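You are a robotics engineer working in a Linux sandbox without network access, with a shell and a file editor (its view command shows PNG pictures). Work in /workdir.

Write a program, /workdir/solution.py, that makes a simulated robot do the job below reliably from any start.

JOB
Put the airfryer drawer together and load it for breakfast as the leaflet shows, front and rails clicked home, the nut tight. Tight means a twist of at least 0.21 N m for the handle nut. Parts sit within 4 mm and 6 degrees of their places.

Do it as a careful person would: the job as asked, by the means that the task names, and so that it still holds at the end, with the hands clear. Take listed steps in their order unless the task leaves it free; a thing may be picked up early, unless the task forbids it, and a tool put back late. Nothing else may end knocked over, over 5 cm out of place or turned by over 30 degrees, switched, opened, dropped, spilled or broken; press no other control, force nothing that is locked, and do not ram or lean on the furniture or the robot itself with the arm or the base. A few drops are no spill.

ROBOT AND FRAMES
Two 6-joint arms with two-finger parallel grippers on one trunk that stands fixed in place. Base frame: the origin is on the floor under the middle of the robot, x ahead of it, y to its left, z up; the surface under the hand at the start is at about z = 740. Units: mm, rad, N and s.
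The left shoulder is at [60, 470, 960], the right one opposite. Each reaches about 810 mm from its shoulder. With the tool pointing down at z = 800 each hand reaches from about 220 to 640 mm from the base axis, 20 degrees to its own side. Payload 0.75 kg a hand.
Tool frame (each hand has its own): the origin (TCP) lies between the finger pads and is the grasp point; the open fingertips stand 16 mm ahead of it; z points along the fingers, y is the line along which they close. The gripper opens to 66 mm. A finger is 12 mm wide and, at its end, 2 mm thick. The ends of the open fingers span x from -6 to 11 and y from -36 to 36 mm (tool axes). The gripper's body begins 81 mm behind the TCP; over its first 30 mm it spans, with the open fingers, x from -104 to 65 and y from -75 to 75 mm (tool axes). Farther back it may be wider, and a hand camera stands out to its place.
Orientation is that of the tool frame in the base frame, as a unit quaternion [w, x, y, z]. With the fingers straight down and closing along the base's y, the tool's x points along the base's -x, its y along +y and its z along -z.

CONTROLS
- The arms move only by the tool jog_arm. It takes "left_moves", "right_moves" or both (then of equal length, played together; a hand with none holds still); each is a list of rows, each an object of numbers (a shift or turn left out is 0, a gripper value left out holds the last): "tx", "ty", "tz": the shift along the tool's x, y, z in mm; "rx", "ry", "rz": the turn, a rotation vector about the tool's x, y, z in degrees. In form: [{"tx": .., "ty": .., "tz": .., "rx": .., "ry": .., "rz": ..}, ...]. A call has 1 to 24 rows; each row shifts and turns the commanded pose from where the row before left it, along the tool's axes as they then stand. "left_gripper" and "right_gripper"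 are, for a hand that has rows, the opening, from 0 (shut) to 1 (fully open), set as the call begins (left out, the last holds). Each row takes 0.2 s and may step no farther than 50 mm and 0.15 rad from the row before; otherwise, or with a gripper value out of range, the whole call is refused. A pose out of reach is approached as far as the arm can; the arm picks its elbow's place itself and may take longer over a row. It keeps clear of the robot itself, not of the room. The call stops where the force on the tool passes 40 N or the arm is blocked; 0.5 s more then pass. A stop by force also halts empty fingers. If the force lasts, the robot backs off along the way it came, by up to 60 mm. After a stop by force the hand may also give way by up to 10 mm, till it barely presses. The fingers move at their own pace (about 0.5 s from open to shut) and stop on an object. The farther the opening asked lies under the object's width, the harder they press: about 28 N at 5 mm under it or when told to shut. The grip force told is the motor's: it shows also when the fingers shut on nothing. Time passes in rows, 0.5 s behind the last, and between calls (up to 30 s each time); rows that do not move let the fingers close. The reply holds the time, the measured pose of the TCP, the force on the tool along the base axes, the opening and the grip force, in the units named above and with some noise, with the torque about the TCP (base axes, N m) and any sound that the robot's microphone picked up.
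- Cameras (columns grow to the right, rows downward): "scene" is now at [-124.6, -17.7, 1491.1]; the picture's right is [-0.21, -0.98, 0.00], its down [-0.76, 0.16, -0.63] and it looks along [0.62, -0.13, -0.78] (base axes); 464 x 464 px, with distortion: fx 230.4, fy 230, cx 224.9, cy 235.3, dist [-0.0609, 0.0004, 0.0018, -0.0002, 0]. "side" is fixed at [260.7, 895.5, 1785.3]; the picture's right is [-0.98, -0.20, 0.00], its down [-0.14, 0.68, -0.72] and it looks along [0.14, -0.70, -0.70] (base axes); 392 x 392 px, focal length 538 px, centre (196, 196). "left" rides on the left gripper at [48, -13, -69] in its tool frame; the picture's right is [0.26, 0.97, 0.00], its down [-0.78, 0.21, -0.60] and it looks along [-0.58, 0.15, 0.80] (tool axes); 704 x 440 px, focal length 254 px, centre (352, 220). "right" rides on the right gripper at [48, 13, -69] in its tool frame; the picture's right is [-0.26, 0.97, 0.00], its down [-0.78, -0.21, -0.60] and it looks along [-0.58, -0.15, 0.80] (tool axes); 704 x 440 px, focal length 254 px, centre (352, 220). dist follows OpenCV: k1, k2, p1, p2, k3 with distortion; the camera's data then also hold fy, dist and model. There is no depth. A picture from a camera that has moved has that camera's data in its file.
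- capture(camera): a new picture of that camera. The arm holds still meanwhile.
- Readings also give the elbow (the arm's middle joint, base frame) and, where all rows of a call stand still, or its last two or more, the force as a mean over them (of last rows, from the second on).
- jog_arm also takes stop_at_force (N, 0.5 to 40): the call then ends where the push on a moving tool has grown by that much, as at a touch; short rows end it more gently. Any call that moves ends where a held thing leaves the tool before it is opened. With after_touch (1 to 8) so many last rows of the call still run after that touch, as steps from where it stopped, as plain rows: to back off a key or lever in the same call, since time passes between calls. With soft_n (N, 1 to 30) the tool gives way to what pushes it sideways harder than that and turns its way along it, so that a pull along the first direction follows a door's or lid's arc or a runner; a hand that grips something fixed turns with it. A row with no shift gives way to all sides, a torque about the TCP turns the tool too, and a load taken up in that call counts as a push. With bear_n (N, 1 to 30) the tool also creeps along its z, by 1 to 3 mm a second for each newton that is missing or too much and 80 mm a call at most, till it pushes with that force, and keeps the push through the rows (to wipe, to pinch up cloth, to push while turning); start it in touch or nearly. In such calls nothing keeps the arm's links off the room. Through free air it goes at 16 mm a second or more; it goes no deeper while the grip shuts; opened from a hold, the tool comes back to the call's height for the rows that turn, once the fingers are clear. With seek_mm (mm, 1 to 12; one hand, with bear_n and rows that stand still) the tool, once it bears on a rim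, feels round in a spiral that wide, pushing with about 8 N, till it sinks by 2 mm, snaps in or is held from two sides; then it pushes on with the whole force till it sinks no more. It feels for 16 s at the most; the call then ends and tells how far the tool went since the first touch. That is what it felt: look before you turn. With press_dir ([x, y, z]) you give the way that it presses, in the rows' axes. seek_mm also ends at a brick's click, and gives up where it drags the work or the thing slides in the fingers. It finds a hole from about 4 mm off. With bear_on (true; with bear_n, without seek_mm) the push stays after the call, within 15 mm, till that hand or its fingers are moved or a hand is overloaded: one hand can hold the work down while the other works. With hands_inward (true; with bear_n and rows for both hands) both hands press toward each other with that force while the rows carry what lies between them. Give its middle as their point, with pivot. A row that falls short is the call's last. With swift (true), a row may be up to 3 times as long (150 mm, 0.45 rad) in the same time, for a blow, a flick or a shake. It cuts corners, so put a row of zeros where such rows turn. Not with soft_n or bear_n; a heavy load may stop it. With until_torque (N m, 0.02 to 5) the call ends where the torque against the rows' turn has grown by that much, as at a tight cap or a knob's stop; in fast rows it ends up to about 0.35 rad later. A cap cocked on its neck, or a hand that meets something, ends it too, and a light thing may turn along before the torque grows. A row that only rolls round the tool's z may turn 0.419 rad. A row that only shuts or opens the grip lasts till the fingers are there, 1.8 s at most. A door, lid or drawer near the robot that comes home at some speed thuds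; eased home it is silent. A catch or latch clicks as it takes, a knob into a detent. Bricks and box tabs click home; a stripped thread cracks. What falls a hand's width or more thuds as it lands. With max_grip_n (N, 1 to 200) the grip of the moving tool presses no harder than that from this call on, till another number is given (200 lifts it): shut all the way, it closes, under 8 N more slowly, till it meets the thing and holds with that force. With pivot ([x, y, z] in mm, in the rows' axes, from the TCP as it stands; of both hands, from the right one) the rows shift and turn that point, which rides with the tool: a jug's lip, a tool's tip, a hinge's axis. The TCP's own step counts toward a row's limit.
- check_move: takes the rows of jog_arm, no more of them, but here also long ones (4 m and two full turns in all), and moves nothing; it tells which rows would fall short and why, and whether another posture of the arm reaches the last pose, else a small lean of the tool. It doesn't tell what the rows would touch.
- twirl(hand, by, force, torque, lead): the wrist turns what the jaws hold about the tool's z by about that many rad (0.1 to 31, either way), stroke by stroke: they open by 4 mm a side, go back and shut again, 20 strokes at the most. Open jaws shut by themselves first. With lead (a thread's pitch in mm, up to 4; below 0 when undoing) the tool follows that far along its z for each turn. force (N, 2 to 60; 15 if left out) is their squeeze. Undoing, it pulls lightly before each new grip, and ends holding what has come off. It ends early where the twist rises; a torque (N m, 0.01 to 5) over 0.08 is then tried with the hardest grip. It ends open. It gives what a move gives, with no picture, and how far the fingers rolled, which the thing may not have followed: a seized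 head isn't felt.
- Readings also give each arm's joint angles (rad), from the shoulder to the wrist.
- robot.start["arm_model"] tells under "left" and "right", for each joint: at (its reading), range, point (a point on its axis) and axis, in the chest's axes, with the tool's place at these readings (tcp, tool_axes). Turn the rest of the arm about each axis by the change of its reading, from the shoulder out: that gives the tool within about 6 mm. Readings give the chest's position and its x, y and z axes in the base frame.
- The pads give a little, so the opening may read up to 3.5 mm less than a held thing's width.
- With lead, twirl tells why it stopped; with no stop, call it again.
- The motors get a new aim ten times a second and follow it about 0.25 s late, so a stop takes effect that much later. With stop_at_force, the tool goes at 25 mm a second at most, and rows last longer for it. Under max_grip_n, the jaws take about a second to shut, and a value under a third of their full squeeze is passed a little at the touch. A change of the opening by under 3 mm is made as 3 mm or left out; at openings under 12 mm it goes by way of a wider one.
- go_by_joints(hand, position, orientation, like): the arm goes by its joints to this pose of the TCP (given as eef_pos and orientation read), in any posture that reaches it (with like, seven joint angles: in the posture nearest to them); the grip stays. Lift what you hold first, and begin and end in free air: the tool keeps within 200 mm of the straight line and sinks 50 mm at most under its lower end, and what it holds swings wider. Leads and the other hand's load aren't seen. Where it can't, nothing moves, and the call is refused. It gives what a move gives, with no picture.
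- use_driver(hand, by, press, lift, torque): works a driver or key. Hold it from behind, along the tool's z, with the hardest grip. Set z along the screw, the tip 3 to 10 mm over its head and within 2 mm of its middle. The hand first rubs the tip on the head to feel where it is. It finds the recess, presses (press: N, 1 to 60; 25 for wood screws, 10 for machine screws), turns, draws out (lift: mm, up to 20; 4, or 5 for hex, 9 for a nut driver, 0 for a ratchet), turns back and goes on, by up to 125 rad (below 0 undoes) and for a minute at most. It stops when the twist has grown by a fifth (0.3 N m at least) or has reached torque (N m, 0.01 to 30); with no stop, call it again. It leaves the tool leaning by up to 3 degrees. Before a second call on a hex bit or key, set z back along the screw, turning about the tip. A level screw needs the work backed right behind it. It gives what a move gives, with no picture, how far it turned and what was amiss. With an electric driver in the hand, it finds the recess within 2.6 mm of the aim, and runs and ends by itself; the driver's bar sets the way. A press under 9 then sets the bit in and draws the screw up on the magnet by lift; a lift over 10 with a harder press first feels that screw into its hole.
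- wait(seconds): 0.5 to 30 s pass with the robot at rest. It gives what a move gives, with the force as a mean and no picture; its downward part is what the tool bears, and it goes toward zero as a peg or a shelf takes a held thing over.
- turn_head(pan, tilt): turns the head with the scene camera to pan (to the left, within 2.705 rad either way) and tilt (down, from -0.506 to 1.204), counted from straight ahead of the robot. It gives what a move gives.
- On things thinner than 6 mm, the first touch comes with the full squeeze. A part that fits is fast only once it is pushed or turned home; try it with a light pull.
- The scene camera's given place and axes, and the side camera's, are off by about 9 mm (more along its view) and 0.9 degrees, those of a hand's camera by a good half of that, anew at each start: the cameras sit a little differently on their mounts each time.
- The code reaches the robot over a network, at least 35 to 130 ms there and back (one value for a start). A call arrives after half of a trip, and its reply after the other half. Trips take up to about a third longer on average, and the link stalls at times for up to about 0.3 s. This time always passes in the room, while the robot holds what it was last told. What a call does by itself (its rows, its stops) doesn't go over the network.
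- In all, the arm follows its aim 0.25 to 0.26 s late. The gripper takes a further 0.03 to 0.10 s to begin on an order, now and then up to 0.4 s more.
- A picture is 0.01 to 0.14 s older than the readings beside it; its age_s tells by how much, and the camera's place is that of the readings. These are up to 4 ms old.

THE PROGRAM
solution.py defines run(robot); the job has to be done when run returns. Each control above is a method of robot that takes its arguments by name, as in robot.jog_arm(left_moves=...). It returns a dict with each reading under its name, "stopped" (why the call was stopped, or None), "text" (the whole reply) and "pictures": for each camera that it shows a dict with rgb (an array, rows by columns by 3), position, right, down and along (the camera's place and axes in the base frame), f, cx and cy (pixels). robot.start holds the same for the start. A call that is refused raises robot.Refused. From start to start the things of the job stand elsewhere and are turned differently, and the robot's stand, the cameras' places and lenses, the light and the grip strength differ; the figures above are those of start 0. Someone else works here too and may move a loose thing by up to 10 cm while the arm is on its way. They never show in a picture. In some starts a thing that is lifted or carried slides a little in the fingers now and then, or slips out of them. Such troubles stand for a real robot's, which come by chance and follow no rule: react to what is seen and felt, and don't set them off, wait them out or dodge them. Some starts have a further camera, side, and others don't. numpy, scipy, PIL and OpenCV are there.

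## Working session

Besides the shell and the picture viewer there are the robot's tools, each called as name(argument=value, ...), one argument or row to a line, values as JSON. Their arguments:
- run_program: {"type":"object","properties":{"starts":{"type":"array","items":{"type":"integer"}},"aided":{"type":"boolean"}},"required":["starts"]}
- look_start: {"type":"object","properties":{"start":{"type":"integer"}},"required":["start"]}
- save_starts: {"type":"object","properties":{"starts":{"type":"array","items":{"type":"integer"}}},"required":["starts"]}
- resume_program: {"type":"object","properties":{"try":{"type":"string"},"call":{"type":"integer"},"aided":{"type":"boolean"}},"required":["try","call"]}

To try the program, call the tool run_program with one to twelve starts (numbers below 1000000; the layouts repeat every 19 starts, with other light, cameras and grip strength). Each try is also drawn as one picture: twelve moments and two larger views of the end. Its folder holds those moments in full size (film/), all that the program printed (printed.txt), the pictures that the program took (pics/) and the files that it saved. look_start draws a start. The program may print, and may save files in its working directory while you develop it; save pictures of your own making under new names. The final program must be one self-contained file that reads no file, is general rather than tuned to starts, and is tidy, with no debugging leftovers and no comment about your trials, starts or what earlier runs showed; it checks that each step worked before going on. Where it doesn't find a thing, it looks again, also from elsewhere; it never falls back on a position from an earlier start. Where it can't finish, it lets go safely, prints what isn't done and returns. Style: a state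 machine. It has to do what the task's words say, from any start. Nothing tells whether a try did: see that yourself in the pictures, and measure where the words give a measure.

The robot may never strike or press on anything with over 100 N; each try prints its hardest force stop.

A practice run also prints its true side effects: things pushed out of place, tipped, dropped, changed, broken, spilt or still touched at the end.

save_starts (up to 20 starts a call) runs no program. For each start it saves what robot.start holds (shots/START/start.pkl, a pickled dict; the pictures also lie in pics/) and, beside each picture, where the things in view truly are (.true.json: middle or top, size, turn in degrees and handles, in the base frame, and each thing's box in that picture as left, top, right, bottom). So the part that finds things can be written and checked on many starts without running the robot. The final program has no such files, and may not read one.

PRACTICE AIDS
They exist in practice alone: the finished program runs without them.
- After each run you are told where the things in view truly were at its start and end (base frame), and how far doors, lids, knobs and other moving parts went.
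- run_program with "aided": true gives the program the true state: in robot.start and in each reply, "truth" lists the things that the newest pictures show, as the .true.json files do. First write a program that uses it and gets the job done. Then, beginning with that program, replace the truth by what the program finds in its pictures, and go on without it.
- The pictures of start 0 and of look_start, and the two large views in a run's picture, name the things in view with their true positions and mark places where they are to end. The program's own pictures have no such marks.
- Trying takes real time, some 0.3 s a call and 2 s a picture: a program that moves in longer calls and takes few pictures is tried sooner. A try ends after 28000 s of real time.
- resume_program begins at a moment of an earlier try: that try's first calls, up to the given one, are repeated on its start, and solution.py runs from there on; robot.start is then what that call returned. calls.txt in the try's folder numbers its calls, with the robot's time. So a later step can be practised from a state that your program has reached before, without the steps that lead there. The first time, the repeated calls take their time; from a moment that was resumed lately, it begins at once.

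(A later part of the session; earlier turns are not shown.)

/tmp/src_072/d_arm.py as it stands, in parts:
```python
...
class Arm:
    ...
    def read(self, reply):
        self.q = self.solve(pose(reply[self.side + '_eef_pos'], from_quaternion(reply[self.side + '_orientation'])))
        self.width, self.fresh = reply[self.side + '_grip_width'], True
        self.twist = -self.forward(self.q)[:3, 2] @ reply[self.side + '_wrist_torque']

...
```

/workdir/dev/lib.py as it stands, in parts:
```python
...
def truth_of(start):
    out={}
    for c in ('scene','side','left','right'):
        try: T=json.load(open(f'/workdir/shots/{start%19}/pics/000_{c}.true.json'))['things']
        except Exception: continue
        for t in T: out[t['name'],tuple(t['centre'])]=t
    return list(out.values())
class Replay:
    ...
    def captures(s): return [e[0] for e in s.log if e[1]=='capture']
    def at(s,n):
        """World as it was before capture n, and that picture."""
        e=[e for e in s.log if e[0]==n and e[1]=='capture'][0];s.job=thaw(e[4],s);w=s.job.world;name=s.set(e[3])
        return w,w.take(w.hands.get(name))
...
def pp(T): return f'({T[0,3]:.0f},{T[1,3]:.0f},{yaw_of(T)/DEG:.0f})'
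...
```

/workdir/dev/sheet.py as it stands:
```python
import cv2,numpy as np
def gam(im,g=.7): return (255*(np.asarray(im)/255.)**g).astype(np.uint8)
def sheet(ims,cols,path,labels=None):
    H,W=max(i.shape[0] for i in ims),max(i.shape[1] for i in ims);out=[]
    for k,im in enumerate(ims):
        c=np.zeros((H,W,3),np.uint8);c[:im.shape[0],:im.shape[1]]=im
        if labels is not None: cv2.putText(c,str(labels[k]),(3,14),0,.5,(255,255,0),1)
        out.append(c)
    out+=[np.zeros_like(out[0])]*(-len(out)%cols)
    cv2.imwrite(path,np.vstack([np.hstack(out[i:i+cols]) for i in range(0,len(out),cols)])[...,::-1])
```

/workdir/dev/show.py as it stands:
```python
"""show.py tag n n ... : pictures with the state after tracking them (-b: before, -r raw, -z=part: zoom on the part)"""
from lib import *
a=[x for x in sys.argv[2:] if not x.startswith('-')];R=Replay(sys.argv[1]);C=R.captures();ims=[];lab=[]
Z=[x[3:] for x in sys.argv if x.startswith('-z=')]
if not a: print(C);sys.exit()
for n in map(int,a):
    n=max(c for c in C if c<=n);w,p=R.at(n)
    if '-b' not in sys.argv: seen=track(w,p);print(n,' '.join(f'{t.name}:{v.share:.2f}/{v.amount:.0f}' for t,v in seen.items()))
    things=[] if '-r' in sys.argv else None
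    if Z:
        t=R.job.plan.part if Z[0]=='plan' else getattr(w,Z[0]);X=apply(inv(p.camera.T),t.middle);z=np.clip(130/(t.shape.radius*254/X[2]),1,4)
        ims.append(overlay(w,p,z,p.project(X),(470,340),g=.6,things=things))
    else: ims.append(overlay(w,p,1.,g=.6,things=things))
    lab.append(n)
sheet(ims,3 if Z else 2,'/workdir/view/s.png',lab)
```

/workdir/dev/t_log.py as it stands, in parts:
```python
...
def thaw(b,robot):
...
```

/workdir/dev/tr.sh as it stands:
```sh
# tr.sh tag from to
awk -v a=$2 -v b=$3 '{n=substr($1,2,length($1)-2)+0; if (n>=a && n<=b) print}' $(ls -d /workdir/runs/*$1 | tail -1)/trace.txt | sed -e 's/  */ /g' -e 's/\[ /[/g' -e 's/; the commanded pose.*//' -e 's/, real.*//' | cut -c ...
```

```bash
cd /workdir/dev; export OMP_NUM_THREADS=1 OPENBLAS_NUM_THREADS=1 PYTHONPATH=.:$PYTHONPATH; cat t_log.py | head -90; cat > tmp.py <<'E'
from lib import *
import os
for d in sorted(glob.glob('/workdir/runs/07[12]_*')+glob.glob('/workdir/runs/068_*')):
    tag=os.path.basename(d);s=int(tag.split('start')[1])
    ns=sorted(int(f.split('_')[-1][:-3]) for f in glob.glob(d+'/state_[0-9]*.pk'))
    out=[]
    R=Replay(tag)
    tr=[t for e in R.log[:30] for t in e[3].get('truth',[]) if 'board' in t['name']] or [t for t in truth_of(s) if 'board' in t['name']]
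    for n in (ns[1],ns[2],ns[3],ns[len(ns)//3],ns[-1]):
        j=thaw(open(d+f'/state_{n}.pk','rb').read(),R)
        w=j.world;B=w.board.T;sd=np.sqrt(np.diag(w.known.P)[w.board.block])
        e=B[:2,3]-tr[0]['centre'][:2]
        out.append(f'{n}:({e[0]:.0f},{e[1]:.0f})')
    print(tag,' '.join(out),flush=True)
E
python3 tmp.py
```

```text
import pickle,time,os,io,types,traceback
np.set_printoptions(precision=1,suppress=True,linewidth=170)
def _shared():
    S={('g',k):v for k,v in globals().items() if isinstance(v,(type,types.FunctionType)) and not k.startswith('_') and (getattr(v,'__module__',None)==Job.__module__)}
    for k,v in KINDS.items(): S['kind',k]=v;S['shape',k]=v.shape
    for k,v in GRASPS.items():
        for n,g in enumerate(v): S['grasp',k,n]=g
    for n,g in enumerate(ROCKS+SHOVES): S['grasp','poke',n]=g
    return S
_S={}
def freeze(job):
    if not _S: _S.update({id(v):k for k,v in _shared().items()})
    f=io.BytesIO()
    class P(pickle.Pickler):
        def persistent_id(s,o):
            if o is job.world.rig.robot: return ('robot',)
            if isinstance(o,Picture): return ('picture',)
            if isinstance(o,Spy): return ('spy',)
            return _S.get(id(o))
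    P(f).dump(job);return f.getvalue()
def thaw(b,robot):
    S=_shared();S['robot',]=robot;S['picture',]=None;S['spy',]=None
    class U(pickle.Unpickler):
        def persistent_load(s,k): return S[tuple(k)]
    job=U(io.BytesIO(b)).load();vars(job.world.rig).pop('call',None)
    fresh=Job(robot)
    for a,b in [(job,fresh),(job.world,fresh.world),(job.world.rig,fresh.world.rig),*zip(job.world.rig.arms.values(),fresh.world.rig.arms.values()),*zip(job.workers.values(),fresh.workers.values()),*zip(job.workers,fresh.workers),*zip([job.world.board]+job.world.parts,[fresh.world.board]+fresh.world.parts)]:
        for k,v in vars(b).items():
            if k not in vars(a): setattr(a,k,v)
    for a,b in zip(job.world.leaflet,fresh.world.leaflet):
        for k,v in vars(b.seat).items():
            if k not in('base','costs') and (k!='local' or np.abs(a.seat.local-v).max()<3): setattr(a.seat,k,v)
    for w in job.workers.values(): w.picture=w.hand.camera.picture=Picture(dict(rgb=np.zeros((440,704,3),np.uint8),f=254.,cx=352,cy=220),w.hand.camera)
    return job
TN={'pan':'fryer pan','front':'drawer front','handle':'drawer handle','nut':'handle nut','plate':'crisper plate','teal mould':'teal egg mould','orange mould':'orange egg mould','rail':'notched rail','spit':'sausage spit','board':'white kitchen board'}
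def versus(t,truth):
    c=apply(t.T,t.shape.centre);o=[x for x in truth if x['name']==TN[t.name]]
    if not o: return None,None
    x=min(o,key=lambda x:np.linalg.norm(c-x['centre']));return c-x['centre'],x
def rel(a,b):
    T=inv(b)@a;return f'{T[:3,3]} rot{rotvec(T[:3,:3])/DEG}'
def shares(m): return ' '.join(f'{t.name.split()[-1]}:{v.share:.2f}/{v.amount:.0f}' for t,v in m.seen.items() if v.amount>25 or t is m.hand.held)
class Spy:
    """Logs every call, with the state before it."""
    def __init__(s,job,first=0):
        rig=job.world.rig
        s.job,s.n,s.call,s.f,s.t,s.last=job,first,rig.call,open('log.pk','wb'),open('trace.txt','w'),{};rig.call=s
        pickle.dump((first,'start',{},{k:v for k,v in rig.robot.start.items() if k!='pictures'},None),s.f)
    def say(s,*a): print(f'[{s.n}]',*a,file=s.t,flush=True)
    def __call__(s,control,**a):
        S=freeze(s.job) if control=='capture' else None
        r=s.call(control,**a);s.n+=1
        q=dict(r)
        if control!='capture': q.pop('pictures',None)
        else: q['pictures']={k:dict(v,rgb=cv2.imencode('.png',np.asarray(v['rgb']),[cv2.IMWRITE_PNG_COMPRESSION,1])[1]) for k,v in r['pictures'].items()}
        pickle.dump((s.n,control,a,q,S),s.f);s.f.flush();s.last=r
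        if control=='capture': s.cap=r
        if 'clock' in r: s.clock=r['clock']
        if r.get('stopped') or r.get('heard'): s.say(f'   {control}: {str(r.get("stopped"))[:110]} {r.get("heard") or ""}')
        if 'the right tool went since the first touch' in r or 'the left tool went since the first touch' in r: s.say('   seek',[v for k,v in r.items() if 'first touch' in k])
        return r
def tell_plan(p):
    return f"{p.part.name} cost {p.cost:.1f} {p.hand.arm.side} lean {np.arccos(-p.grasp.T[2,2].clip(-1,1))/DEG:.0f} at {p.grasp.point}"+(" > handover" if p.second else '')+(' final' if p.final else f' to {p.target[:2,3]}')
def instrument(spy):
    def after(cls,name,f):
        old=getattr(cls,name)
        def new(self,*a,**k):
            r=old(self,*a,**k);f(self,r,*a,**k);return r
        setattr(cls,name,new)
    def look(m,r,*a,**k):
        if spy.job.state.__name__ in('run_down','pull_up') and m.share(m.world.nut)>.55: return
        h=m.hand.held or m.mate.hand.held;extra=''
        if h and h.seat and apart(h.T,h.seat.T)<130: extra=' seat '+rel(h.T,h.seat.T)
        if m.hand.held: extra+=f' grip {rel(m.hand.T,h.T@m.hand.grasp.T)} w{m.arm.width:.1f}'
        spy.say(f'  look {m.arm.side[0]}',shares(m),extra)
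    after(Worker,'look',look)
    def closed(m,r,part,grasp):
        spy.say(f'  closed {m.arm.width:.1f}',rel(m.hand.T,part.T@grasp.T))
    after(Worker,'close_on',closed)
    def stroked(m,r,way,firm):
        if firm: spy.say(f'  firm {r:.2f} height {m.world.nut.seat.height(m.world.nut):.1f} handle {yaw_of(m.world.handle.local)/DEG:.1f}')
    after(Worker,'stroke',stroked)
    low=Worker.lower
    def lower(m,T):
        low(m,T);p=m.hand.held;d=(inv(p.seat.T)@p.T)[:3,3];g=(inv(p.seat.T)@T)[:3,3]
        if np.hypot(*g[:2])<20: vars(spy).setdefault('steps',[]).append(f'{g[2]:.0f}:{d[0]-g[0]:.1f},{d[1]-g[1]:.1f},{d[2]-g[2]:.1f}')
    Worker.lower=lower
    tch=Worker.touched
    def touched(m,share):
        if getattr(spy,'steps',None): spy.say('  sink',' '.join(spy.steps));spy.steps=[]
068_start1012 13:(6,2) 33:(2,1) 49:(2,1) 494:(1,0) 1277:(1,-0)
068_start1018 13:(10,-3) 31:(7,-3) 46:(7,-3) 511:(7,-2) 1191:(6,-2)
068_start214 13:(9,-7) 32:(6,-5) 48:(6,-5) 503:(5,-5) 1262:(3,-4)
068_start313 13:(3,4) 31:(-0,3) 47:(-0,3) 489:(-1,3) 1142:(-1,3)
068_start403 13:(24,-4) 33:(19,-2) 43:(19,-3) 465:(17,-3) 1131:(14,-2)
068_start430 13:(5,6) 32:(3,6) 44:(3,6) 446:(4,6) 1070:(4,5)
071_start500 13:(26,-1) 33:(22,-1) 48:(22,-1) 460:(20,-1) 1119:(17,1)
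071_start501 13:(19,-5) 35:(15,-4) 48:(15,-4) 522:(14,-2) 1303:(12,-0)
071_start502 13:(8,3) 33:(5,2) 45:(5,2) 516:(4,2) 1229:(4,1)
071_start503 13:(15,-5) 31:(12,-6) 44:(11,-5) 544:(9,-5) 1219:(7,-4)
071_start504 13:(11,-6) 33:(9,-5) 49:(9,-5) 497:(9,-5) 1097:(9,-6)
071_start505 13:(12,-7) 33:(8,-6) 47:(8,-6) 450:(8,-6) 1118:(7,-5)
071_start506 13:(0,-7) 31:(-1,-5) 36:(-1,-5) 466:(-0,-5) 1092:(1,-3)
071_start507 13:(16,-4) 32:(14,-3) 44:(13,-3) 517:(12,-1) 1206:(10,1)
071_start508 13:(27,-6) 32:(22,-5) 45:(22,-5) 478:(20,-5) 1129:(17,-3)
071_start509 13:(6,12) 33:(2,9) 48:(2,9) 661:(2,9) 1456:(2,7)
071_start510 13:(9,1) 31:(6,1) 43:(6,1) 572:(7,1) 1272:(7,1)
071_start511 13:(22,21) 34:(18,19) 46:(18,19) 536:(16,17) 1250:(15,14)
072_start512 13:(17,2) 31:(13,3) 42:(13,3) 477:(12,3) 1133:(9,3)
072_start513 13:(27,17) 35:(23,16) 53:(23,16) 415:(5,4) 967:(7,6)
072_start514 13:(10,15) 32:(8,13) 45:(8,13) 445:(7,11) 1026:(6,10)
072_start515 13:(-2,-3) 33:(-2,-3) 48:(-2,-3) 519:(-1,-2) 1276:(-0,-2)
072_start516 13:(12,6) 35:(8,5) 51:(8,5) 535:(7,4) 1163:(6,4)
072_start517 13:(24,-2) 33:(19,-0) 45:(19,-0) 446:(17,-0) 1041:(14,-0)
072_start518 13:(39,16) 33:(24,9) 48:(24,10) 487:(15,15) 1121:(11,-0)
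072_start529 13:(20,12) 33:(16,12) 39:(16,12) 506:(15,11) 1281:(14,9)
072_start531 13:(15,9) 30:(11,7) 44:(11,7) 467:(9,6) 1106:(7,5)
072_start533 13:(14,-22) 34:(12,-18) 47:(12,-18) 136:(12,-17) 226:(11,-16)
072_start549 13:(9,14) 35:(6,13) 49:(6,12) 486:(6,12) 1199:(7,10)
072_start568 13:(12,-1) 33:(8,-1) 47:(8,-1) 474:(8,-1) 1170:(8,-0)
```

```bash
cd /workdir/dev; export OMP_NUM_THREADS=1 OPENBLAS_NUM_THREADS=1 PYTHONPATH=.:$PYTHONPATH; cat ../runs/072_start518/printed.txt | cut -c1-200; grep -n "==" ../runs/072_start518/trace.txt | grep -v "run_down\|pull_up" | cut -d: -f2- | cut -c1-110 | head -120; grep -i "thud\|heard\|stopped" ../runs/072_start518/trace.txt | head
```

```text
[867] decide: there is no way to put the rail in
[903] drag: the fingers did not get the pan
[1096] decide: there is no way to put the rail in
[1101] decide: there is no way to put the rail in
[1105] decide: there is no way to put the rail in
[1109] decide: there is no way to put the rail in
[1113] decide: there is no way to put the rail in
[1117] decide: there is no way to put the rail in
[1122] Not done: rail, spit, spit, spit, spit
JUDGE 14/14 seen, worst 824.9 spit[165 161 -69]y21t0 spit[202 176 -69]y21t0 spit[239 191 -69]y21t0 spit[276 205 -69]y21t0 rail[  24  -65 -822]y7t90
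calls 1123 clock 2051 real 1724 cpu 244 troubles 8
[0] == get_ready  (0 s, real 0, cpu 1)
[13] == survey  (20 s, real 48, cpu 8)
[33] == find_ledge  (85 s, real 162, cpu 26)
[33] == arrange  (85 s, real 162, cpu 26)
[33] == fetch rail cost 4.4 left lean 90 at [40.  -2.5 13. ] > handover to [ 362.9 -312.3] (85 s, real 180, cp
[48] == hand_over rail (122 s, real 200, cpu 31)
[67] == set_down rail (157 s, real 220, cpu 33)
[76] == arrange  (174 s, real 236, cpu 34)
[76] == drag  (174 s, real 248, cpu 37)
[102] == search pan (211 s, real 277, cpu 40)
[108] == arrange  (225 s, real 287, cpu 41)
[108] == fetch front cost 2.9 right lean 10 at [ 0.  0. 76.] final (225 s, real 296, cpu 43)
[114] == fetch front cost 2.3 right lean 0 at [ 0.  0. 76.] final (246 s, real 305, cpu 45)
[128] == fit_in front (266 s, real 317, cpu 46)
[135] == insert  (283 s, real 334, cpu 49)
[152] == insert  (300 s, real 353, cpu 51)
[169] == push_home  (314 s, real 367, cpu 52)
[173] == release  (320 s, real 374, cpu 53)
[175] == check  (324 s, real 375, cpu 53)
[177] == fetch handle cost 0.3 right lean 0 at [32.  0.  9.] final (324 s, real 381, cpu 54)
[191] == fit_in handle (353 s, real 397, cpu 56)
[195] == insert  (365 s, real 405, cpu 56)
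[221] == release  (392 s, real 423, cpu 57)
[223] == check  (397 s, real 425, cpu 57)
[224] == fetch nut cost 0.1 right lean 0 at [ 0.  0. 10.] final (397 s, real 427, cpu 58)
[237] == fit_in nut (419 s, real 438, cpu 59)
[239] == insert  (424 s, real 442, cpu 59)
[249] == release  (434 s, real 449, cpu 59)
[251] == check  (438 s, real 450, cpu 59)
[252] == reach_nut  (438 s, real 451, cpu 60)
[546] == arrange  (989 s, real 775, cpu 69)
[546] == fetch plate cost 0.4 left lean 20 at [ 0.  0. 39.] final (989 s, real 778, cpu 71)
[562] == fit_in plate (1022 s, real 794, cpu 74)
[569] == insert  (1039 s, real 807, cpu 76)
[597] == set_right plate (1067 s, real 828, cpu 78)
[601] == set_right plate (1073 s, real 831, cpu 78)
[601] == release  (1073 s, real 831, cpu 78)
[603] == check  (1076 s, real 832, cpu 78)
[605] == gauge  (1076 s, real 835, cpu 79)
[610] == fetch teal mould cost 1.3 left lean 31 at [ -0.  -21.1  33. ] final (1089 s, real 840, cpu 80)
[625] == fit_in teal mould (1118 s, real 851, cpu 81)
[628] == insert  (1126 s, real 858, cpu 82)
[639] == release  (1137 s, real 867, cpu 83)
[641] == check  (1142 s, real 870, cpu 83)
[642] == fetch teal mould cost 0.2 left lean 12 at [-21.1   0.   33. ] final (1142 s, real 873, cpu 84)
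[656] == fit_in teal mould (1167 s, real 886, cpu 86)
[659] == insert  (1174 s, real 892, cpu 87)
[671] == release  (1188 s, real 906, cpu 88)
[673] == check  (1193 s, real 909, cpu 88)
[674] == search rail (1193 s, real 913, cpu 90)
[677] == search rail (1202 s, real 920, cpu 92)
[679] == search rail (1212 s, real 923, cpu 92)
[679] == survey  (1212 s, real 923, cpu 92)
[698] == find_ledge  (1264 s, real 973, cpu 104)
[698] == fetch orange mould cost 0.9 left lean 12 at [ -0.  -21.1  33. ] final (1264 s, real 978, cpu 105)
[710] == fit_in orange mould (1290 s, real 991, cpu 107)
[714] == insert  (1303 s, real 1000, cpu 108)
[731] == insert  (1323 s, real 1017, cpu 109)
[752] == release  (1345 s, real 1035, cpu 110)
[754] == check  (1350 s, real 1038, cpu 110)
[755] == fetch orange mould cost 0.4 left lean 12 at [21.1  0.  33. ] final (1350 s, real 1044, cpu 112)
[769] == fit_in orange mould (1375 s, real 1057, cpu 113)
[772] == insert  (1382 s, real 1063, cpu 114)
[792] == release  (1407 s, real 1096, cpu 119)
[794] == check  (1413 s, real 1099, cpu 119)
[795] == gauge  (1413 s, real 1101, cpu 120)
[800] == fetch plate cost 0.1 right lean 10 at [ 0.  0. 39.] final (1427 s, real 1109, cpu 121)
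[811] == set_right plate (1448 s, real 1119, cpu 122)
[815] == set_right plate (1454 s, real 1125, cpu 122)
[815] == release  (1454 s, real 1125, cpu 122)
[817] == check  (1457 s, real 1126, cpu 122)
[818] == gauge  (1457 s, real 1129, cpu 123)
[821] == fetch rail cost 0.0 right lean 0 at [ 0.  0. 11.] final (1464 s, real 1140, cpu 125)
[831] == fit_in rail (1484 s, real 1152, cpu 127)
[836] == insert  (1497 s, real 1176, cpu 132)
[859] == push_home  (1523 s, real 1210, cpu 138)
[863] == release  (1531 s, real 1223, cpu 141)
[865] == check  (1538 s, real 1226, cpu 141)
[867] == recover  (1538 s, real 1235, cpu 143)
[867] == search rail (1538 s, real 1235, cpu 143)
[871] == search rail (1551 s, real 1242, cpu 144)
[873] == search rail (1559 s, real 1244, cpu 144)
[873] == survey  (1559 s, real 1244, cpu 144)
[891] == find_ledge  (1604 s, real 1286, cpu 153)
[891] == arrange  (1604 s, real 1286, cpu 153)
[891] == drag  (1604 s, real 1287, cpu 153)
[903] == recover  (1628 s, real 1297, cpu 154)
[904] == search pan (1630 s, real 1298, cpu 154)
[907] == arrange  (1636 s, real 1303, cpu 155)
[907] == drag  (1636 s, real 1303, cpu 155)
[942] == search pan (1682 s, real 1358, cpu 164)
[946] == arrange  (1690 s, real 1363, cpu 165)
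[946] == drag  (1690 s, real 1368, cpu 167)
[964] == search pan (1721 s, real 1390, cpu 170)
[967] == arrange  (1727 s, real 1400, cpu 173)
[967] == drag  (1727 s, real 1406, cpu 175)
[993] == search pan (1774 s, real 1465, cpu 187)
[996] == search rail (1781 s, real 1475, cpu 189)
[998] == search rail (1786 s, real 1482, cpu 191)
[1003] == search rail (1805 s, real 1497, cpu 192)
[1003] == survey  (1805 s, real 1497, cpu 192)
[1023] == find_ledge  (1860 s, real 1549, cpu 202)
[1023] == arrange  (1860 s, real 1549, cpu 202)
[1023] == drag  (1860 s, real 1552, cpu 203)
[1043] == search pan (1894 s, real 1581, cpu 207)
[1046] == arrange  (1901 s, real 1586, cpu 208)
[1046] == drag  (1901 s, real 1589, cpu 209)
[1067] == search pan (1935 s, real 1621, cpu 212)
[1070] == arrange  (1942 s, real 1626, cpu 213)
[1070] == drag  (1942 s, real 1628, cpu 214)
[1089] == search pan (1974 s, real 1654, cpu 217)
[1092] == arrange  (1981 s, real 1658, cpu 218)
[1092] == fetch rail cost 1.4 right lean 0 at [ 0.  0. 11.] final (1981 s, real 1660, cpu 219)
[1096] == recover  (1994 s, real 1668, cpu 221)
[1096] == search spit (1994 s, real 1668, cpu 221)
[1099] == search rail (2000 s, real 1671, cpu 222)
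[1101] == arrange  (2002 s, real 1674, cpu 223)
[1101] == recover  (2002 s, real 1678, cpu 225)
[1101] == search spit (2002 s, real 1678, cpu 225)
[1103] == search rail (2008 s, real 1681, cpu 226)
[921]    jog_arm: None thud, thud
```

```bash
cd /workdir/dev; export OMP_NUM_THREADS=1 OPENBLAS_NUM_THREADS=1 PYTHONPATH=.:$PYTHONPATH; cat > tmp.py <<'E'
from lib import *
R=Replay('072_start518')
last=None
for e in R.log:
    t=sorted((tuple(np.round(x['centre']).astype(int)),round(x['yaw']),round(x['tilt'])) for x in e[3].get('truth',[]) if x['name']=='notched rail' and x['centre'][1]<-150 or x['name']=='notched rail' and x['centre'][2]<750)
    if t and t!=last: print(e[0],e[1],[(tuple(map(int,a)),b,c) for a,b,c in t]);last=t
E
python3 tmp.py | head -40; python3 show.py 072_start518 72 76 677 871
```

```text
68 jog_arm [((356, -239, 810), 59, 15)]
69 jog_arm [((341, -320, 791), 88, 2)]
71 jog_arm [((334, -320, 774), 89, 1)]
73 jog_arm [((334, -319, 762), 88, 0)]
74 jog_arm [((334, -319, 761), 88, 0)]
99 jog_arm [((300, 5, 745), -93, 90), ((334, -319, 761), 88, 0)]
101 jog_arm [((299, 5, 745), -93, 90), ((334, -319, 761), 88, 0)]
102 jog_arm [((289, 3, 745), -91, 90), ((334, -319, 761), 88, 0)]
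171 go_by_joints [((289, 2, 745), -90, 90), ((334, -319, 761), 88, 0)]
263 jog_arm [((288, 2, 745), -90, 90), ((334, -319, 761), 88, 0)]
309 jog_arm [((287, 2, 745), -90, 90), ((334, -319, 761), 88, 0)]
356 jog_arm [((286, 2, 745), -90, 90), ((334, -319, 761), 88, 0)]
389 jog_arm [((285, 2, 745), -90, 90), ((334, -319, 761), 88, 0)]
421 jog_arm [((285, 1, 745), -90, 90), ((334, -319, 761), 88, 0)]
423 jog_arm [((284, 1, 745), -90, 90), ((334, -319, 761), 88, 0)]
449 jog_arm [((284, 1, 745), -89, 90), ((334, -319, 761), 88, 0)]
458 jog_arm [((284, 1, 745), -90, 90), ((334, -319, 761), 88, 0)]
466 jog_arm [((284, 1, 745), -89, 90), ((334, -319, 761), 88, 0)]
483 jog_arm [((283, 1, 745), -89, 90), ((334, -319, 761), 88, 0)]
512 jog_arm [((283, 1, 745), -90, 90), ((334, -319, 761), 88, 0)]
829 jog_arm [((283, 1, 745), -90, 90), ((333, -319, 761), 88, 0)]
830 jog_arm [((283, 1, 745), -90, 90), ((334, -318, 789), 88, 0)]
832 jog_arm [((283, 1, 745), -90, 90)]
861 go_by_joints [((282, 1, 745), -90, 90)]
919 jog_arm [((275, -3, 745), -86, 90)]
921 jog_arm [((272, -6, 5), -105, 90)]
927 jog_arm [((272, -6, 5), -105, 90), ((495, -151, 827), 30, 0)]
928 capture [((272, -6, 5), -105, 90), ((501, -152, 827), 31, 0)]
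929 jog_arm [((272, -6, 5), -105, 90), ((516, -156, 827), 33, 0)]
931 jog_arm [((272, -6, 5), -105, 90), ((529, -160, 827), 35, 0)]
932 capture [((272, -6, 5), -105, 90), ((532, -160, 827), 36, 0)]
933 jog_arm [((272, -6, 5), -105, 90), ((538, -165, 827), 36, 0)]
934 capture [((272, -6, 5), -105, 90), ((538, -165, 827), 35, 0)]
935 jog_arm [((272, -6, 5), -105, 90), ((541, -172, 827), 34, 0)]
937 jog_arm [((272, -6, 5), -105, 90), ((542, -176, 827), 33, 0)]
942 jog_arm [((272, -6, 5), -105, 90), ((543, -178, 827), 34, 0)]
959 jog_arm [((272, -6, 5), -105, 90), ((542, -177, 827), 35, 0)]
963 jog_arm [((272, -6, 5), -105, 90), ((541, -173, 827), 36, 0)]
964 jog_arm [((272, -6, 5), -105, 90), ((540, -171, 827), 36, 0)]
978 jog_arm [((272, -6, 5), -105, 90), ((538, -168, 827), 36, 0)]
72 board:0.86/7 spit:0.81/16 spit:0.70/30 spit:0.75/40 rail:0.81/118
76 board:0.85/33 pan:0.76/19 nut:0.84/19 spit:0.82/41 spit:0.76/40 spit:0.77/47 handle:0.78/6 rail:0.76/143
677 board:0.86/74 pan:0.72/36 front:0.80/15 plate:0.80/23 teal mould:0.82/14 teal mould:0.77/7 handle:0.71/13 rail:0.08/66
871 board:0.86/58 pan:0.51/16 orange mould:0.56/15 rail:0.29/69
```

View /workdir/view/s.png

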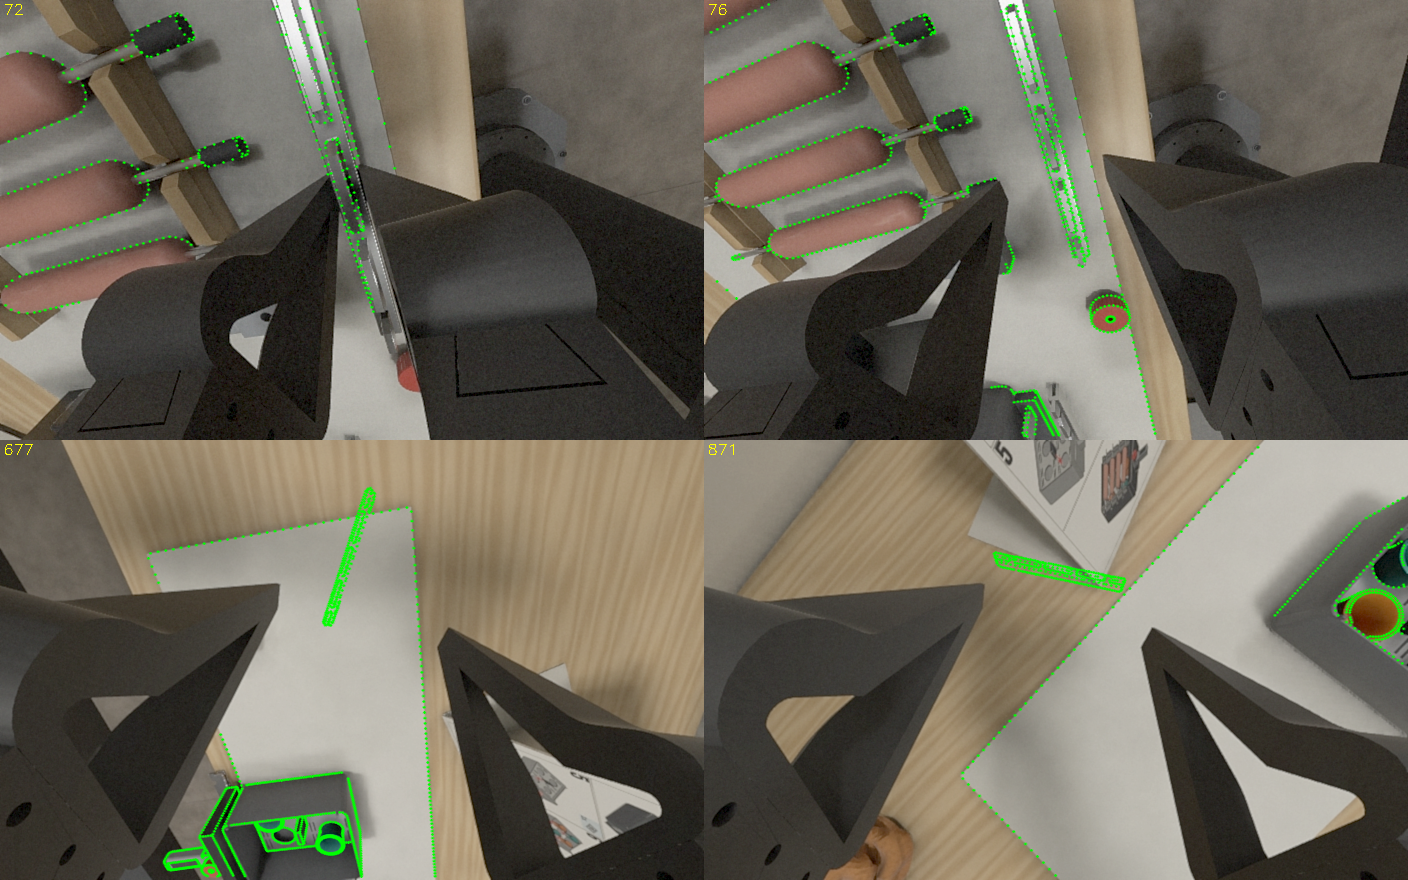

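```bash
cd /workdir/dev; export OMP_NUM_THREADS=1 OPENBLAS_NUM_THREADS=1 PYTHONPATH=.:$PYTHONPATH; cat > tmp.py <<'E'
from lib import *
R=Replay('072_start518')
print([(t['centre'],t['yaw'],t['tilt']) for t in R.log[0][3].get('truth',[]) if t['name']=='notched rail'])
for n in [c for c in R.captures() if c<=110]:
    w,p=R.at(n)
    print(n,'lr'[p.camera is w.hands['right'].camera] if p.camera.parent else 's',[(pp(r.T),f'{r.best.share:.2f}/{r.best.amount:.0f}',r.doubted) if r.found else None for r in w.rails],pp(w.pan.T),pp(w.board.T))
E
python3 tmp.py; python3 show.py 072_start518 16 18 20 22 27 33
```

```text
[([408.0, 1.0, 761.0], -91.0, 0), ([343.0, 5.0, 753.0], -90.0, 90)]
6 l [None, None] (0,0,0) (0,0,0)
8 l [None, None] (0,0,0) (0,0,0)
10 r [None, None] (0,0,0) (0,0,0)
12 r [None, None] (0,0,0) (0,0,0)
13 s [None, None] (0,0,0) (0,0,0)
15 l [None, None] (584,2,179) (521,-4,-90)
17 l [('(441,16,90)', '0.68/58', False), ('(585,-333,89)', '0.60/18', False)] (584,1,178) (520,-3,-89)
19 l [('(440,16,91)', '0.75/48', False), ('(591,398,62)', '0.73/44', False)] (583,1,179) (519,-2,-89)
22 l [('(388,17,-89)', '0.84/81', False), ('(590,397,62)', '0.73/44', False)] (583,2,179) (516,-3,-89)
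26 r [('(388,18,-89)', '0.84/81', False), ('(590,398,62)', '0.73/44', False)] (582,2,179) (516,-3,-89)
28 r [('(387,17,-89)', '0.84/81', False), ('(590,397,62)', '0.73/44', False)] (582,2,179) (515,-3,-89)
30 r [('(374,-6,-89)', '0.84/81', False), ('(577,374,62)', '0.73/44', False)] (568,-21,179) (502,-26,-89)
33 r [('(378,13,-89)', '0.84/81', False), ('(580,393,62)', '0.73/44', False)] (572,-1,179) (505,-8,-89)
39 l [('(378,13,-89)', '0.84/81', False), ('(583,392,62)', '0.73/44', False)] (572,-3,179) (506,-11,-89)
41 l [('(378,12,91)', '0.84/81', False), ('(583,392,62)', '0.73/44', False)] (573,-3,179) (506,-11,-89)
48 l [('(379,9,91)', '0.84/81', np.False_), ('(583,392,62)', '0.73/44', False)] (573,-3,179) (506,-10,-89)
50 l [('(408,10,150)', '0.84/81', np.False_), ('(583,392,62)', '0.73/44', False)] (573,-3,179) (506,-10,-89)
53 r [('(403,8,150)', '0.84/81', np.False_), ('(583,392,62)', '0.73/44', False)] (573,-3,179) (506,-11,-89)
55 r [('(402,8,150)', '0.84/81', False), ('(584,392,62)', '0.73/44', False)] (573,-3,179) (506,-10,-89)
67 r [('(403,8,150)', '0.84/81', False), ('(584,392,62)', '0.73/44', False)] (573,-3,179) (506,-10,-89)
70 r [('(361,-309,-91)', '0.84/81', False), ('(584,393,62)', '0.73/44', np.False_)] (573,-3,179) (506,-10,-89)
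72 r [('(361,-312,-90)', '0.84/81', False), ('(585,393,62)', '0.73/44', np.False_)] (573,-3,179) (505,-10,-90)
76 r [('(362,-312,-91)', '0.84/81', False), ('(585,393,62)', '0.73/44', np.False_)] (572,-3,179) (505,-10,-90)
79 r [('(362,-312,-91)', '0.84/81', False), ('(585,393,62)', '0.73/44', np.False_)] (572,-3,179) (505,-10,-90)
81 r [('(361,-312,-91)', '0.84/81', False), ('(585,393,62)', '0.73/44', np.False_)] (572,-3,179) (505,-10,-90)
90 r [('(361,-312,-91)', '0.84/81', False), ('(584,392,62)', '0.73/44', np.False_)] (563,-7,178) (505,-10,-90)
92 r [('(361,-312,-91)', '0.84/81', False), ('(584,392,62)', '0.73/44', np.False_)] (539,-10,178) (505,-10,-90)
94 r [('(361,-312,-91)', '0.84/81', False), ('(584,392,62)', '0.73/44', np.False_)] (515,-6,179) (505,-10,-90)
96 r [('(361,-312,-91)', '0.84/81', False), ('(584,392,62)', '0.73/44', np.False_)] (496,-5,178) (505,-10,-90)
98 r [('(361,-312,-91)', '0.84/81', False), ('(584,392,62)', '0.73/44', np.False_)] (475,-4,179) (505,-10,-90)
100 r [('(361,-312,-91)', '0.84/81', False), ('(584,392,62)', '0.73/44', np.False_)] (453,-3,179) (505,-10,-90)
108 l [('(361,-312,-91)', '0.84/81', False), ('(584,392,62)', '0.73/44', np.False_)] (437,5,-180) (505,-10,-90)
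15 board:0.75/34 pan:0.68/57 front:0.77/15 teal mould:0.74/24 teal mould:0.72/21 orange mould:0.71/23 spit:0.77/20 spit:0.80/10 spit:0.66/15
17 board:0.84/33 pan:0.78/30 plate:0.68/115 teal mould:0.65/29 teal mould:0.61/30 orange mould:0.66/30 rail:0.75/47
19 board:0.82/73 pan:0.75/50 teal mould:0.70/30 teal mould:0.70/23 orange mould:0.70/26 orange mould:0.69/25 handle:0.72/11 rail:0.70/76 rail:0.65/20
22 board:0.81/66 pan:0.77/96 front:0.83/41 teal mould:0.64/25 spit:0.83/26 spit:0.80/11 spit:0.83/24 spit:0.83/25 handle:0.79/19 rail:0.74/50 rail:0.46/30
26 board:0.81/33 pan:0.72/69 front:0.79/38 plate:0.84/13 teal mould:0.74/20 spit:0.81/27 spit:0.80/24 spit:0.81/25 spit:0.77/26 handle:0.77/31 rail:0.78/11
33 board:0.84/64 pan:0.78/90 front:0.82/38 plate:0.81/43 nut:0.81/11 teal mould:0.71/24 teal mould:0.83/8 orange mould:0.74/16 handle:0.83/9 rail:0.79/26 rail:0.58/10
```

View /workdir/view/s.png

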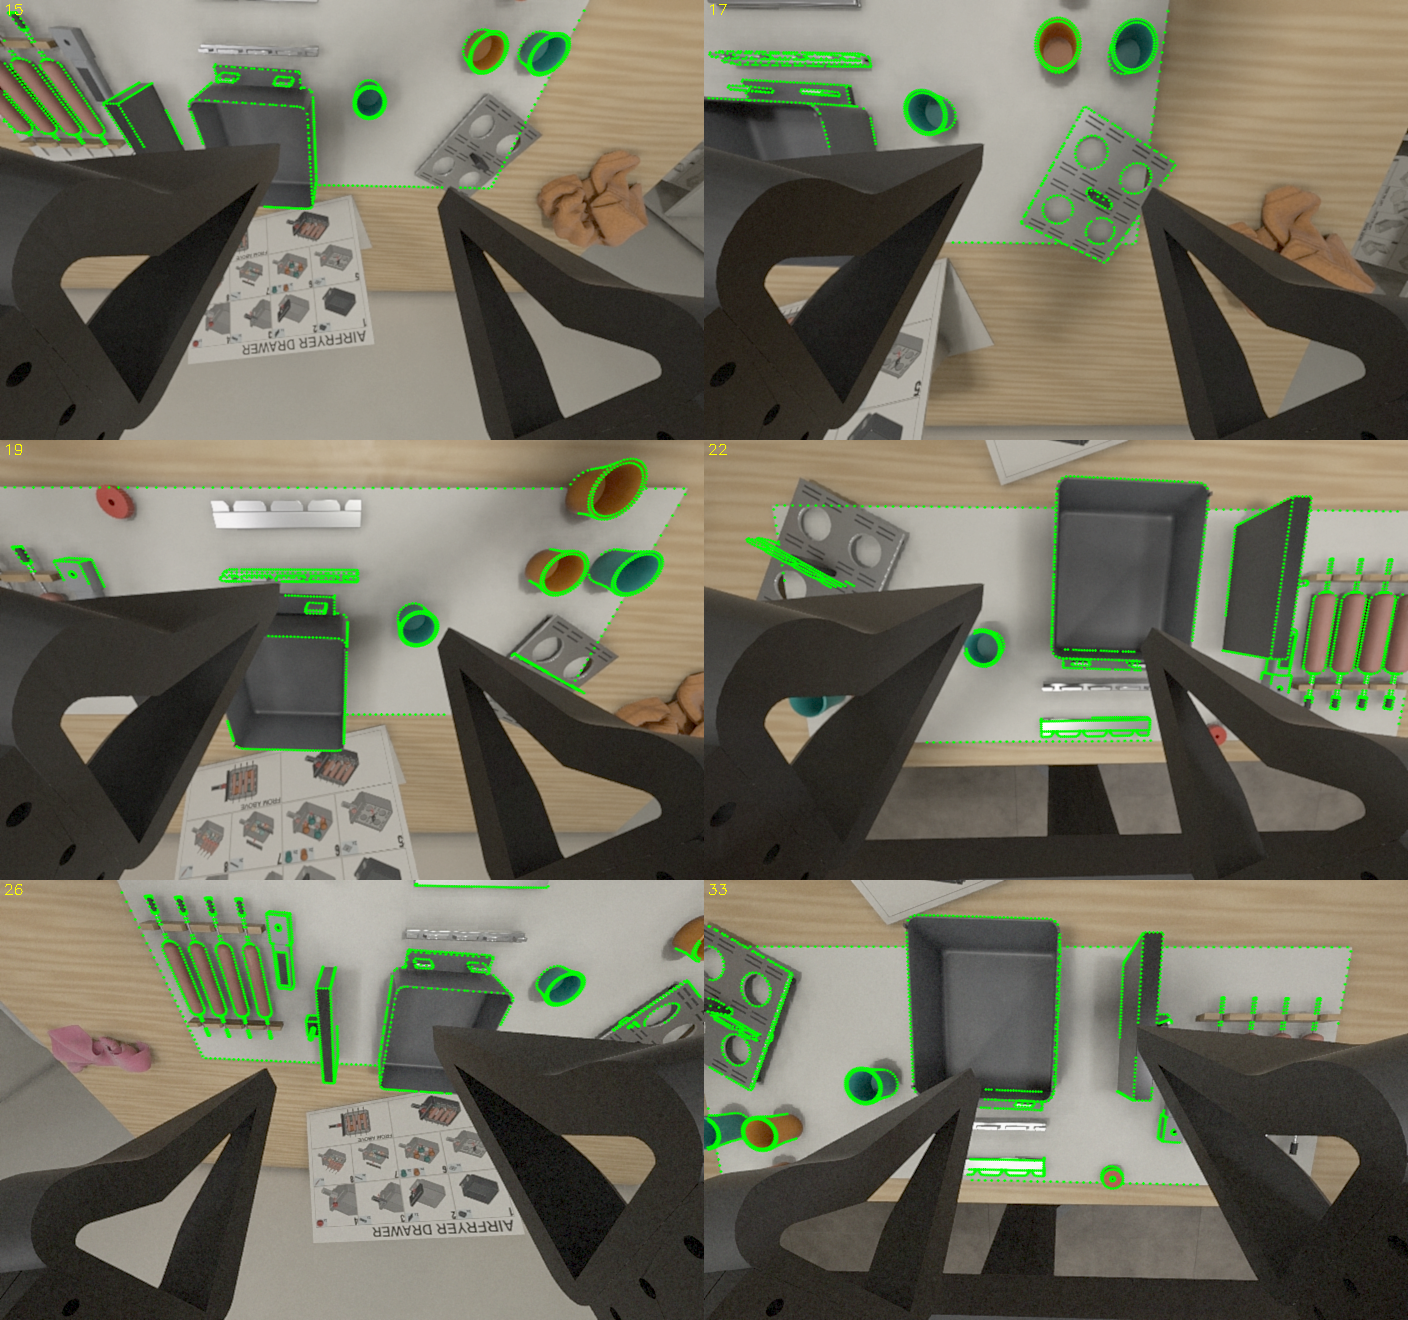

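```bash
cd /workdir/dev; export OMP_NUM_THREADS=1 OPENBLAS_NUM_THREADS=1 PYTHONPATH=.:$PYTHONPATH; cat ../runs/072_start533/printed.txt | cut -c1-200; sh tr.sh 072_start533 136 230 250; ls -d ../runs/*/log.pk | wc -l;  ls -d ../runs/*/log.pk | cut -d/ -f3 | cut -d_ -f1 | uniq -c | tr '\n' ' '
```

```text
[166] insert: the front does not come into line with its seat
[210] check: the front is not where it was
[220] search: the right hand was stopped on its way: stopped in row 3 (right hand): the force on
[221] survey: the right hand was stopped on its way: stopped in row 3 (right hand): the force on
[222] survey: the right hand was stopped on its way: stopped in row 3 (right hand): the force on
[223] survey: the right hand was stopped on its way: stopped in row 4 (right hand): the force on
[224] survey: the right hand was stopped on its way: stopped in row 3 (right hand): the force on
[225] search: the right hand was stopped on its way: stopped in row 3 (right hand): the force on
[226] survey: the right hand was stopped on its way: stopped in row 3 (right hand): the force on
JUDGE 14/14 seen, worst 661.6 handle[  53   39 -162]y90t0 plate[  78 -427 -110]y88t0 mould[ 262 -378 -110]y0t0 mould[ 352 -510 -110]y0t0 mould[ 276 -429 -110]y0t0
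calls 227 clock 352 real 460 cpu 65 troubles 9
[136] look r front:0.70/73 spit:0.82/35 spit:0.82/30 rail:0.79/49 grip [1.4 0. 1.2] rot[0.1 -0.6 -0.2] w19.5
[136] == fit_in front (234 s
[138] look r pan:0.74/30 front:0.71/74 seat [8.3 -0.2 44.9] rot[-0.4 0.3 0.3] grip [1.3 0. 1.2] rot[0.1 -0.6 -0.2] w19.5
[141] look l board:0.84/31 pan:0.82/81 rail:0.76/27 seat [9.3 -1.6 44.7] rot[0.6 0.2 0.2]
[142] look r pan:0.75/32 front:0.72/74 seat [9. -1.9 44.9] rot[0.7 0.3 0.1] grip [1.1 -0. 1.3] rot[0.1 -0.4 -0.2] w19.5
[142] == insert (246 s
[146] look l board:0.84/33 pan:0.82/82 rail:0.78/27 seat [2.1 -1.7 29.4] rot[-0.1 -0.1 -0.3]
[147] look r front:0.76/74 seat [-0.7 -0.8 29.3] rot[-0.1 -0.2 -0.1] grip [1.1 -0. 1.3] rot[0.1 -0.5 -0.2] w19.5
[157] sink 26:0.0,-0.4,0.3 23:-1.0,-0.1,1.5 20:-1.9,0.7,-0.1 17:-2.0,1.0,0.3 14:-1.9,0.8,0.3 11:-2.0,0.9,-0.5 8:-1.7,0.6,1.9 5:-1.7,0.6,-0.1 2:-1.8,0.7,-0.3 -1:-2.0,0.6,2.8
[158] look r front:0.76/58 seat [-5.5 1.6 2.1] rot[0.3 0.1 -0. ] grip [1.3 0. 1.2] rot[0. -0.4 -0.2] w19.5
[159] look l board:0.82/33 pan:0.79/55 front:0.67/51 rail:0.76/27 seat [-23.9 -0.6 13.9] rot[0.7 3. 0.1]
[160] == insert (264 s
[165] look l board:0.82/36 pan:0.80/62 front:0.31/41 rail:0.68/26 seat [-11.5 -1. 30.6] rot[0.1 0.4 0.7]
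[166] look r front:0.79/74 seat [-8.4 0.7 30.2] rot[0.4 -0.9 1.4] grip [1.1 0.1 1. ] rot[0.1 -0. -0.2] w19.5
[166] !! insert: the front does not come into line with its seat
[166] == recover (270 s
[167] look r front:0.79/74 seat [-6.2 0.8 27.9] rot[0.1 -1.2 1.4] grip [1.2 0.2 0.7] rot[0. -0. -0.2] w19.5
[169] look r pan:0.64/31 front:0.72/73 seat [2.1 -1.6 52.1] rot[-0.8 -3. -0.2] grip [1.1 0.1 1.3] rot[0.5 -0.1 -0.4] w19.5
[169] == think_again (273 s
[169] == fit_in front (273 s
[171] look r pan:0.68/52 front:0.71/73 seat [17.7 1.7 48.2] rot[0.2 0.1 -0.4] grip [1.1 0. 1.3] rot[0.5 -0.2 -0.4] w19.5
[173] look l board:0.84/45 pan:0.82/71 front:0.80/34 plate:0.57/38 handle:0.75/26 rail:0.72/27 seat [14.3 1.8 46.6] rot[0.4 0.4 -0.6]
[174] look r pan:0.77/38 front:0.72/73 seat [16.4 2.7 43.3] rot[1.2 0.8 0. ] grip [1.1 0.1 1.2] rot[0.5 -0.1 -0.4] w19.5
[174] == insert (279 s
[178] look l board:0.84/46 pan:0.80/71 plate:0.62/38 handle:0.77/25 rail:0.70/27 seat [0.8 -1.8 29. ] rot[-0.1 -0. -0. ]
[179] look r front:0.76/73 seat [-0.7 -1.2 29. ] rot[-0.2 -0. -0.1] grip [1.1 0.1 1.2] rot[0.5 -0.2 -0.4] w19.5
[183] look l board:0.84/46 pan:0.80/71 plate:0.61/38 rail:0.73/27 seat [-0.4 -1.9 32.2] rot[-0.2 -0. 0.3]
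[184] look r front:0.76/73 seat [-0.9 -0.9 32.1] rot[-0.2 -0.1 0.2] grip [1.2 0.1 1.3] rot[0.5 -0.2 -0.4] w19.5
[188] look l board:0.84/46 pan:0.80/71 plate:0.62/38 rail:0.74/27 seat [-1.3 1. 30.9] rot[0.3 0.2 0. ]
[189] look r front:0.75/73 seat [-1. 1.3 30.4] rot[0.3 0.2 0. ] grip [1.2 0.1 1.2] rot[0.5 -0.2 -0.4] w19.5
[199] sink 27:-0.1,-1.4,-0.9 24:-0.1,-0.0,0.6 21:-1.5,0.4,1.5 18:-1.4,0.2,0.3 15:-1.2,0.3,0.0 12:-1.4,0.1,0.6 9:-1.5,0.2,-0.7 6:-1.6,0.1,0.8 3:-1.1,-0.0,-1.2 0:-1.0,0.1,1.6
[200] look r front:0.78/58 seat [-0.8 3.9 1.7] rot[0.2 0.2 1.6] grip [1.1 0.1 1.2] rot[0.4 -0.1 -0.3] w19.5
[201] look l board:0.85/45 pan:0.80/71 plate:0.59/38 rail:0.72/27 seat [-0.6 0.7 1.6] rot[0.5 0.5 0.8]
[201] == push_home (304 s
[202] jog_arm: None snap
[204] look r front:0.77/67 seat [-1.4 4.3 0.8] rot[0.4 0.3 2.4] grip [1.3 0.1 1.2] rot[0.4 -1.6 -0.2] w19.5
[205] look l board:0.84/45 pan:0.79/70 plate:0.62/38 rail:0.73/27 seat [-1.2 1.8 0.8] rot[0.7 0.5 1.6]
[205] == release (309 s
[207] == check (314 s
[208] look l board:0.80/53 pan:0.59/69 front:0.40/32 plate:0.61/38 rail:0.73/27 
[209] look r front:0.32/72 
[210] look r front:0.33/72 
[210] !! check: the front is not where it was
[210] sits front [7.9 5.8 4.7] rot[-2.2 1. -0.7]
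[210] == recover (314 s
[211] == search front (320 s
[216] look r board:0.57/47 pan:0.24/42 front:0.21/55 handle:0.43/29 rail:0.75/45 
[216] == search pan (338 s
[219] look r board:0.48/54 pan:0.15/63 rail:0.50/43 
[219] == search pan (343 s
[220] jog_arm: stopped in row 3 (right hand): the force on the tool passed its limit at 40 N (the readings are from after the 
[220] !! search: the right hand was stopped on its way: stopped in row 3 (right hand): the force on the tool passed its limit at 40 N (the readings are from after the stop)
[220] == recover (345 s
[220] == search pan (345 s
[220] == survey (345 s
[221] jog_arm: stopped in row 3 (right hand): the force on the tool passed its limit at 40 N (the readings are from after the 
[221] !! survey: the right hand was stopped on its way: stopped in row 3 (right hand): the force on the tool passed its limit at 40 N (the readings are from after the stop)
[221] == recover (346 s
[221] == search pan (346 s
[221] == survey (346 s
[222] jog_arm: stopped in row 3 (right hand): the force on the tool passed its limit at 40 N (the readings are from after the 
[222] !! survey: the right hand was stopped on its way: stopped in row 3 (right hand): the force on the tool passed its limit at 40 N (the readings are from after the stop)
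[222] == recover (347 s
[222] == search pan (347 s
[222] == survey (347 s
[223] jog_arm: stopped in row 4 (right hand): the force on the tool passed its limit at 40 N (the readings are from after the 
[223] !! survey: the right hand was stopped on its way: stopped in row 4 (right hand): the force on the tool passed its limit at 40 N (the readings are from after the stop)
[223] == recover (348 s
[223] == search pan (348 s
[223] == survey (348 s
[224] jog_arm: stopped in row 3 (right hand): the force on the tool passed its limit at 40 N (the readings are from after the 
[224] !! survey: the right hand was stopped on its way: stopped in row 3 (right hand): the force on the tool passed its limit at 40 N (the readings are from after the stop)
[224] == recover (349 s
[224] == search front (349 s
[225] jog_arm: stopped in row 3 (right hand): the force on the tool passed its limit at 40 N (the readings are from after the 
[225] !! search: the right hand was stopped on its way: stopped in row 3 (right hand): the force on the tool passed its limit at 40 N (the readings are from after the stop)
[225] == recover (350 s
[225] == search front (350 s
[225] == survey (350 s
[226] jog_arm: stopped in row 3 (right hand): the force on the tool passed its limit at 40 N (the readings are from after the 
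[226] !! survey: the right hand was stopped on its way: stopped in row 3 (right hand): the force on the tool passed its limit at 40 N (the readings are from after the stop)
[226] == recover (352 s
[227] JUDGE 14/14 seen, worst 661.6 handle[53 39 -162]y90t0 plate[78 -427 -110]y88t0 mould[262 -378 -110]y0t0 mould[352 -510 -110]y0t0 mould[276 -429 -110]y0t0
227
      1 011      11 012       1 013       1 014       1 015       1 016       1 017       1 018       1 019       1 020       1 021       1 022       1 023       1 024       2 025       3 026       1 027      12 028       1 032       1 034       1 035       1 036       1 037       1 038      12 040      12 041       1 042       1 043       1 044       1 045       1 046      12 047       6 048      12 049      12 050       1 051      12 052      12 053      12 054       1 055      12 056       1 057       1 058      12 065      12 066       6 068       1 069       1 070      12 071      12 072 
```

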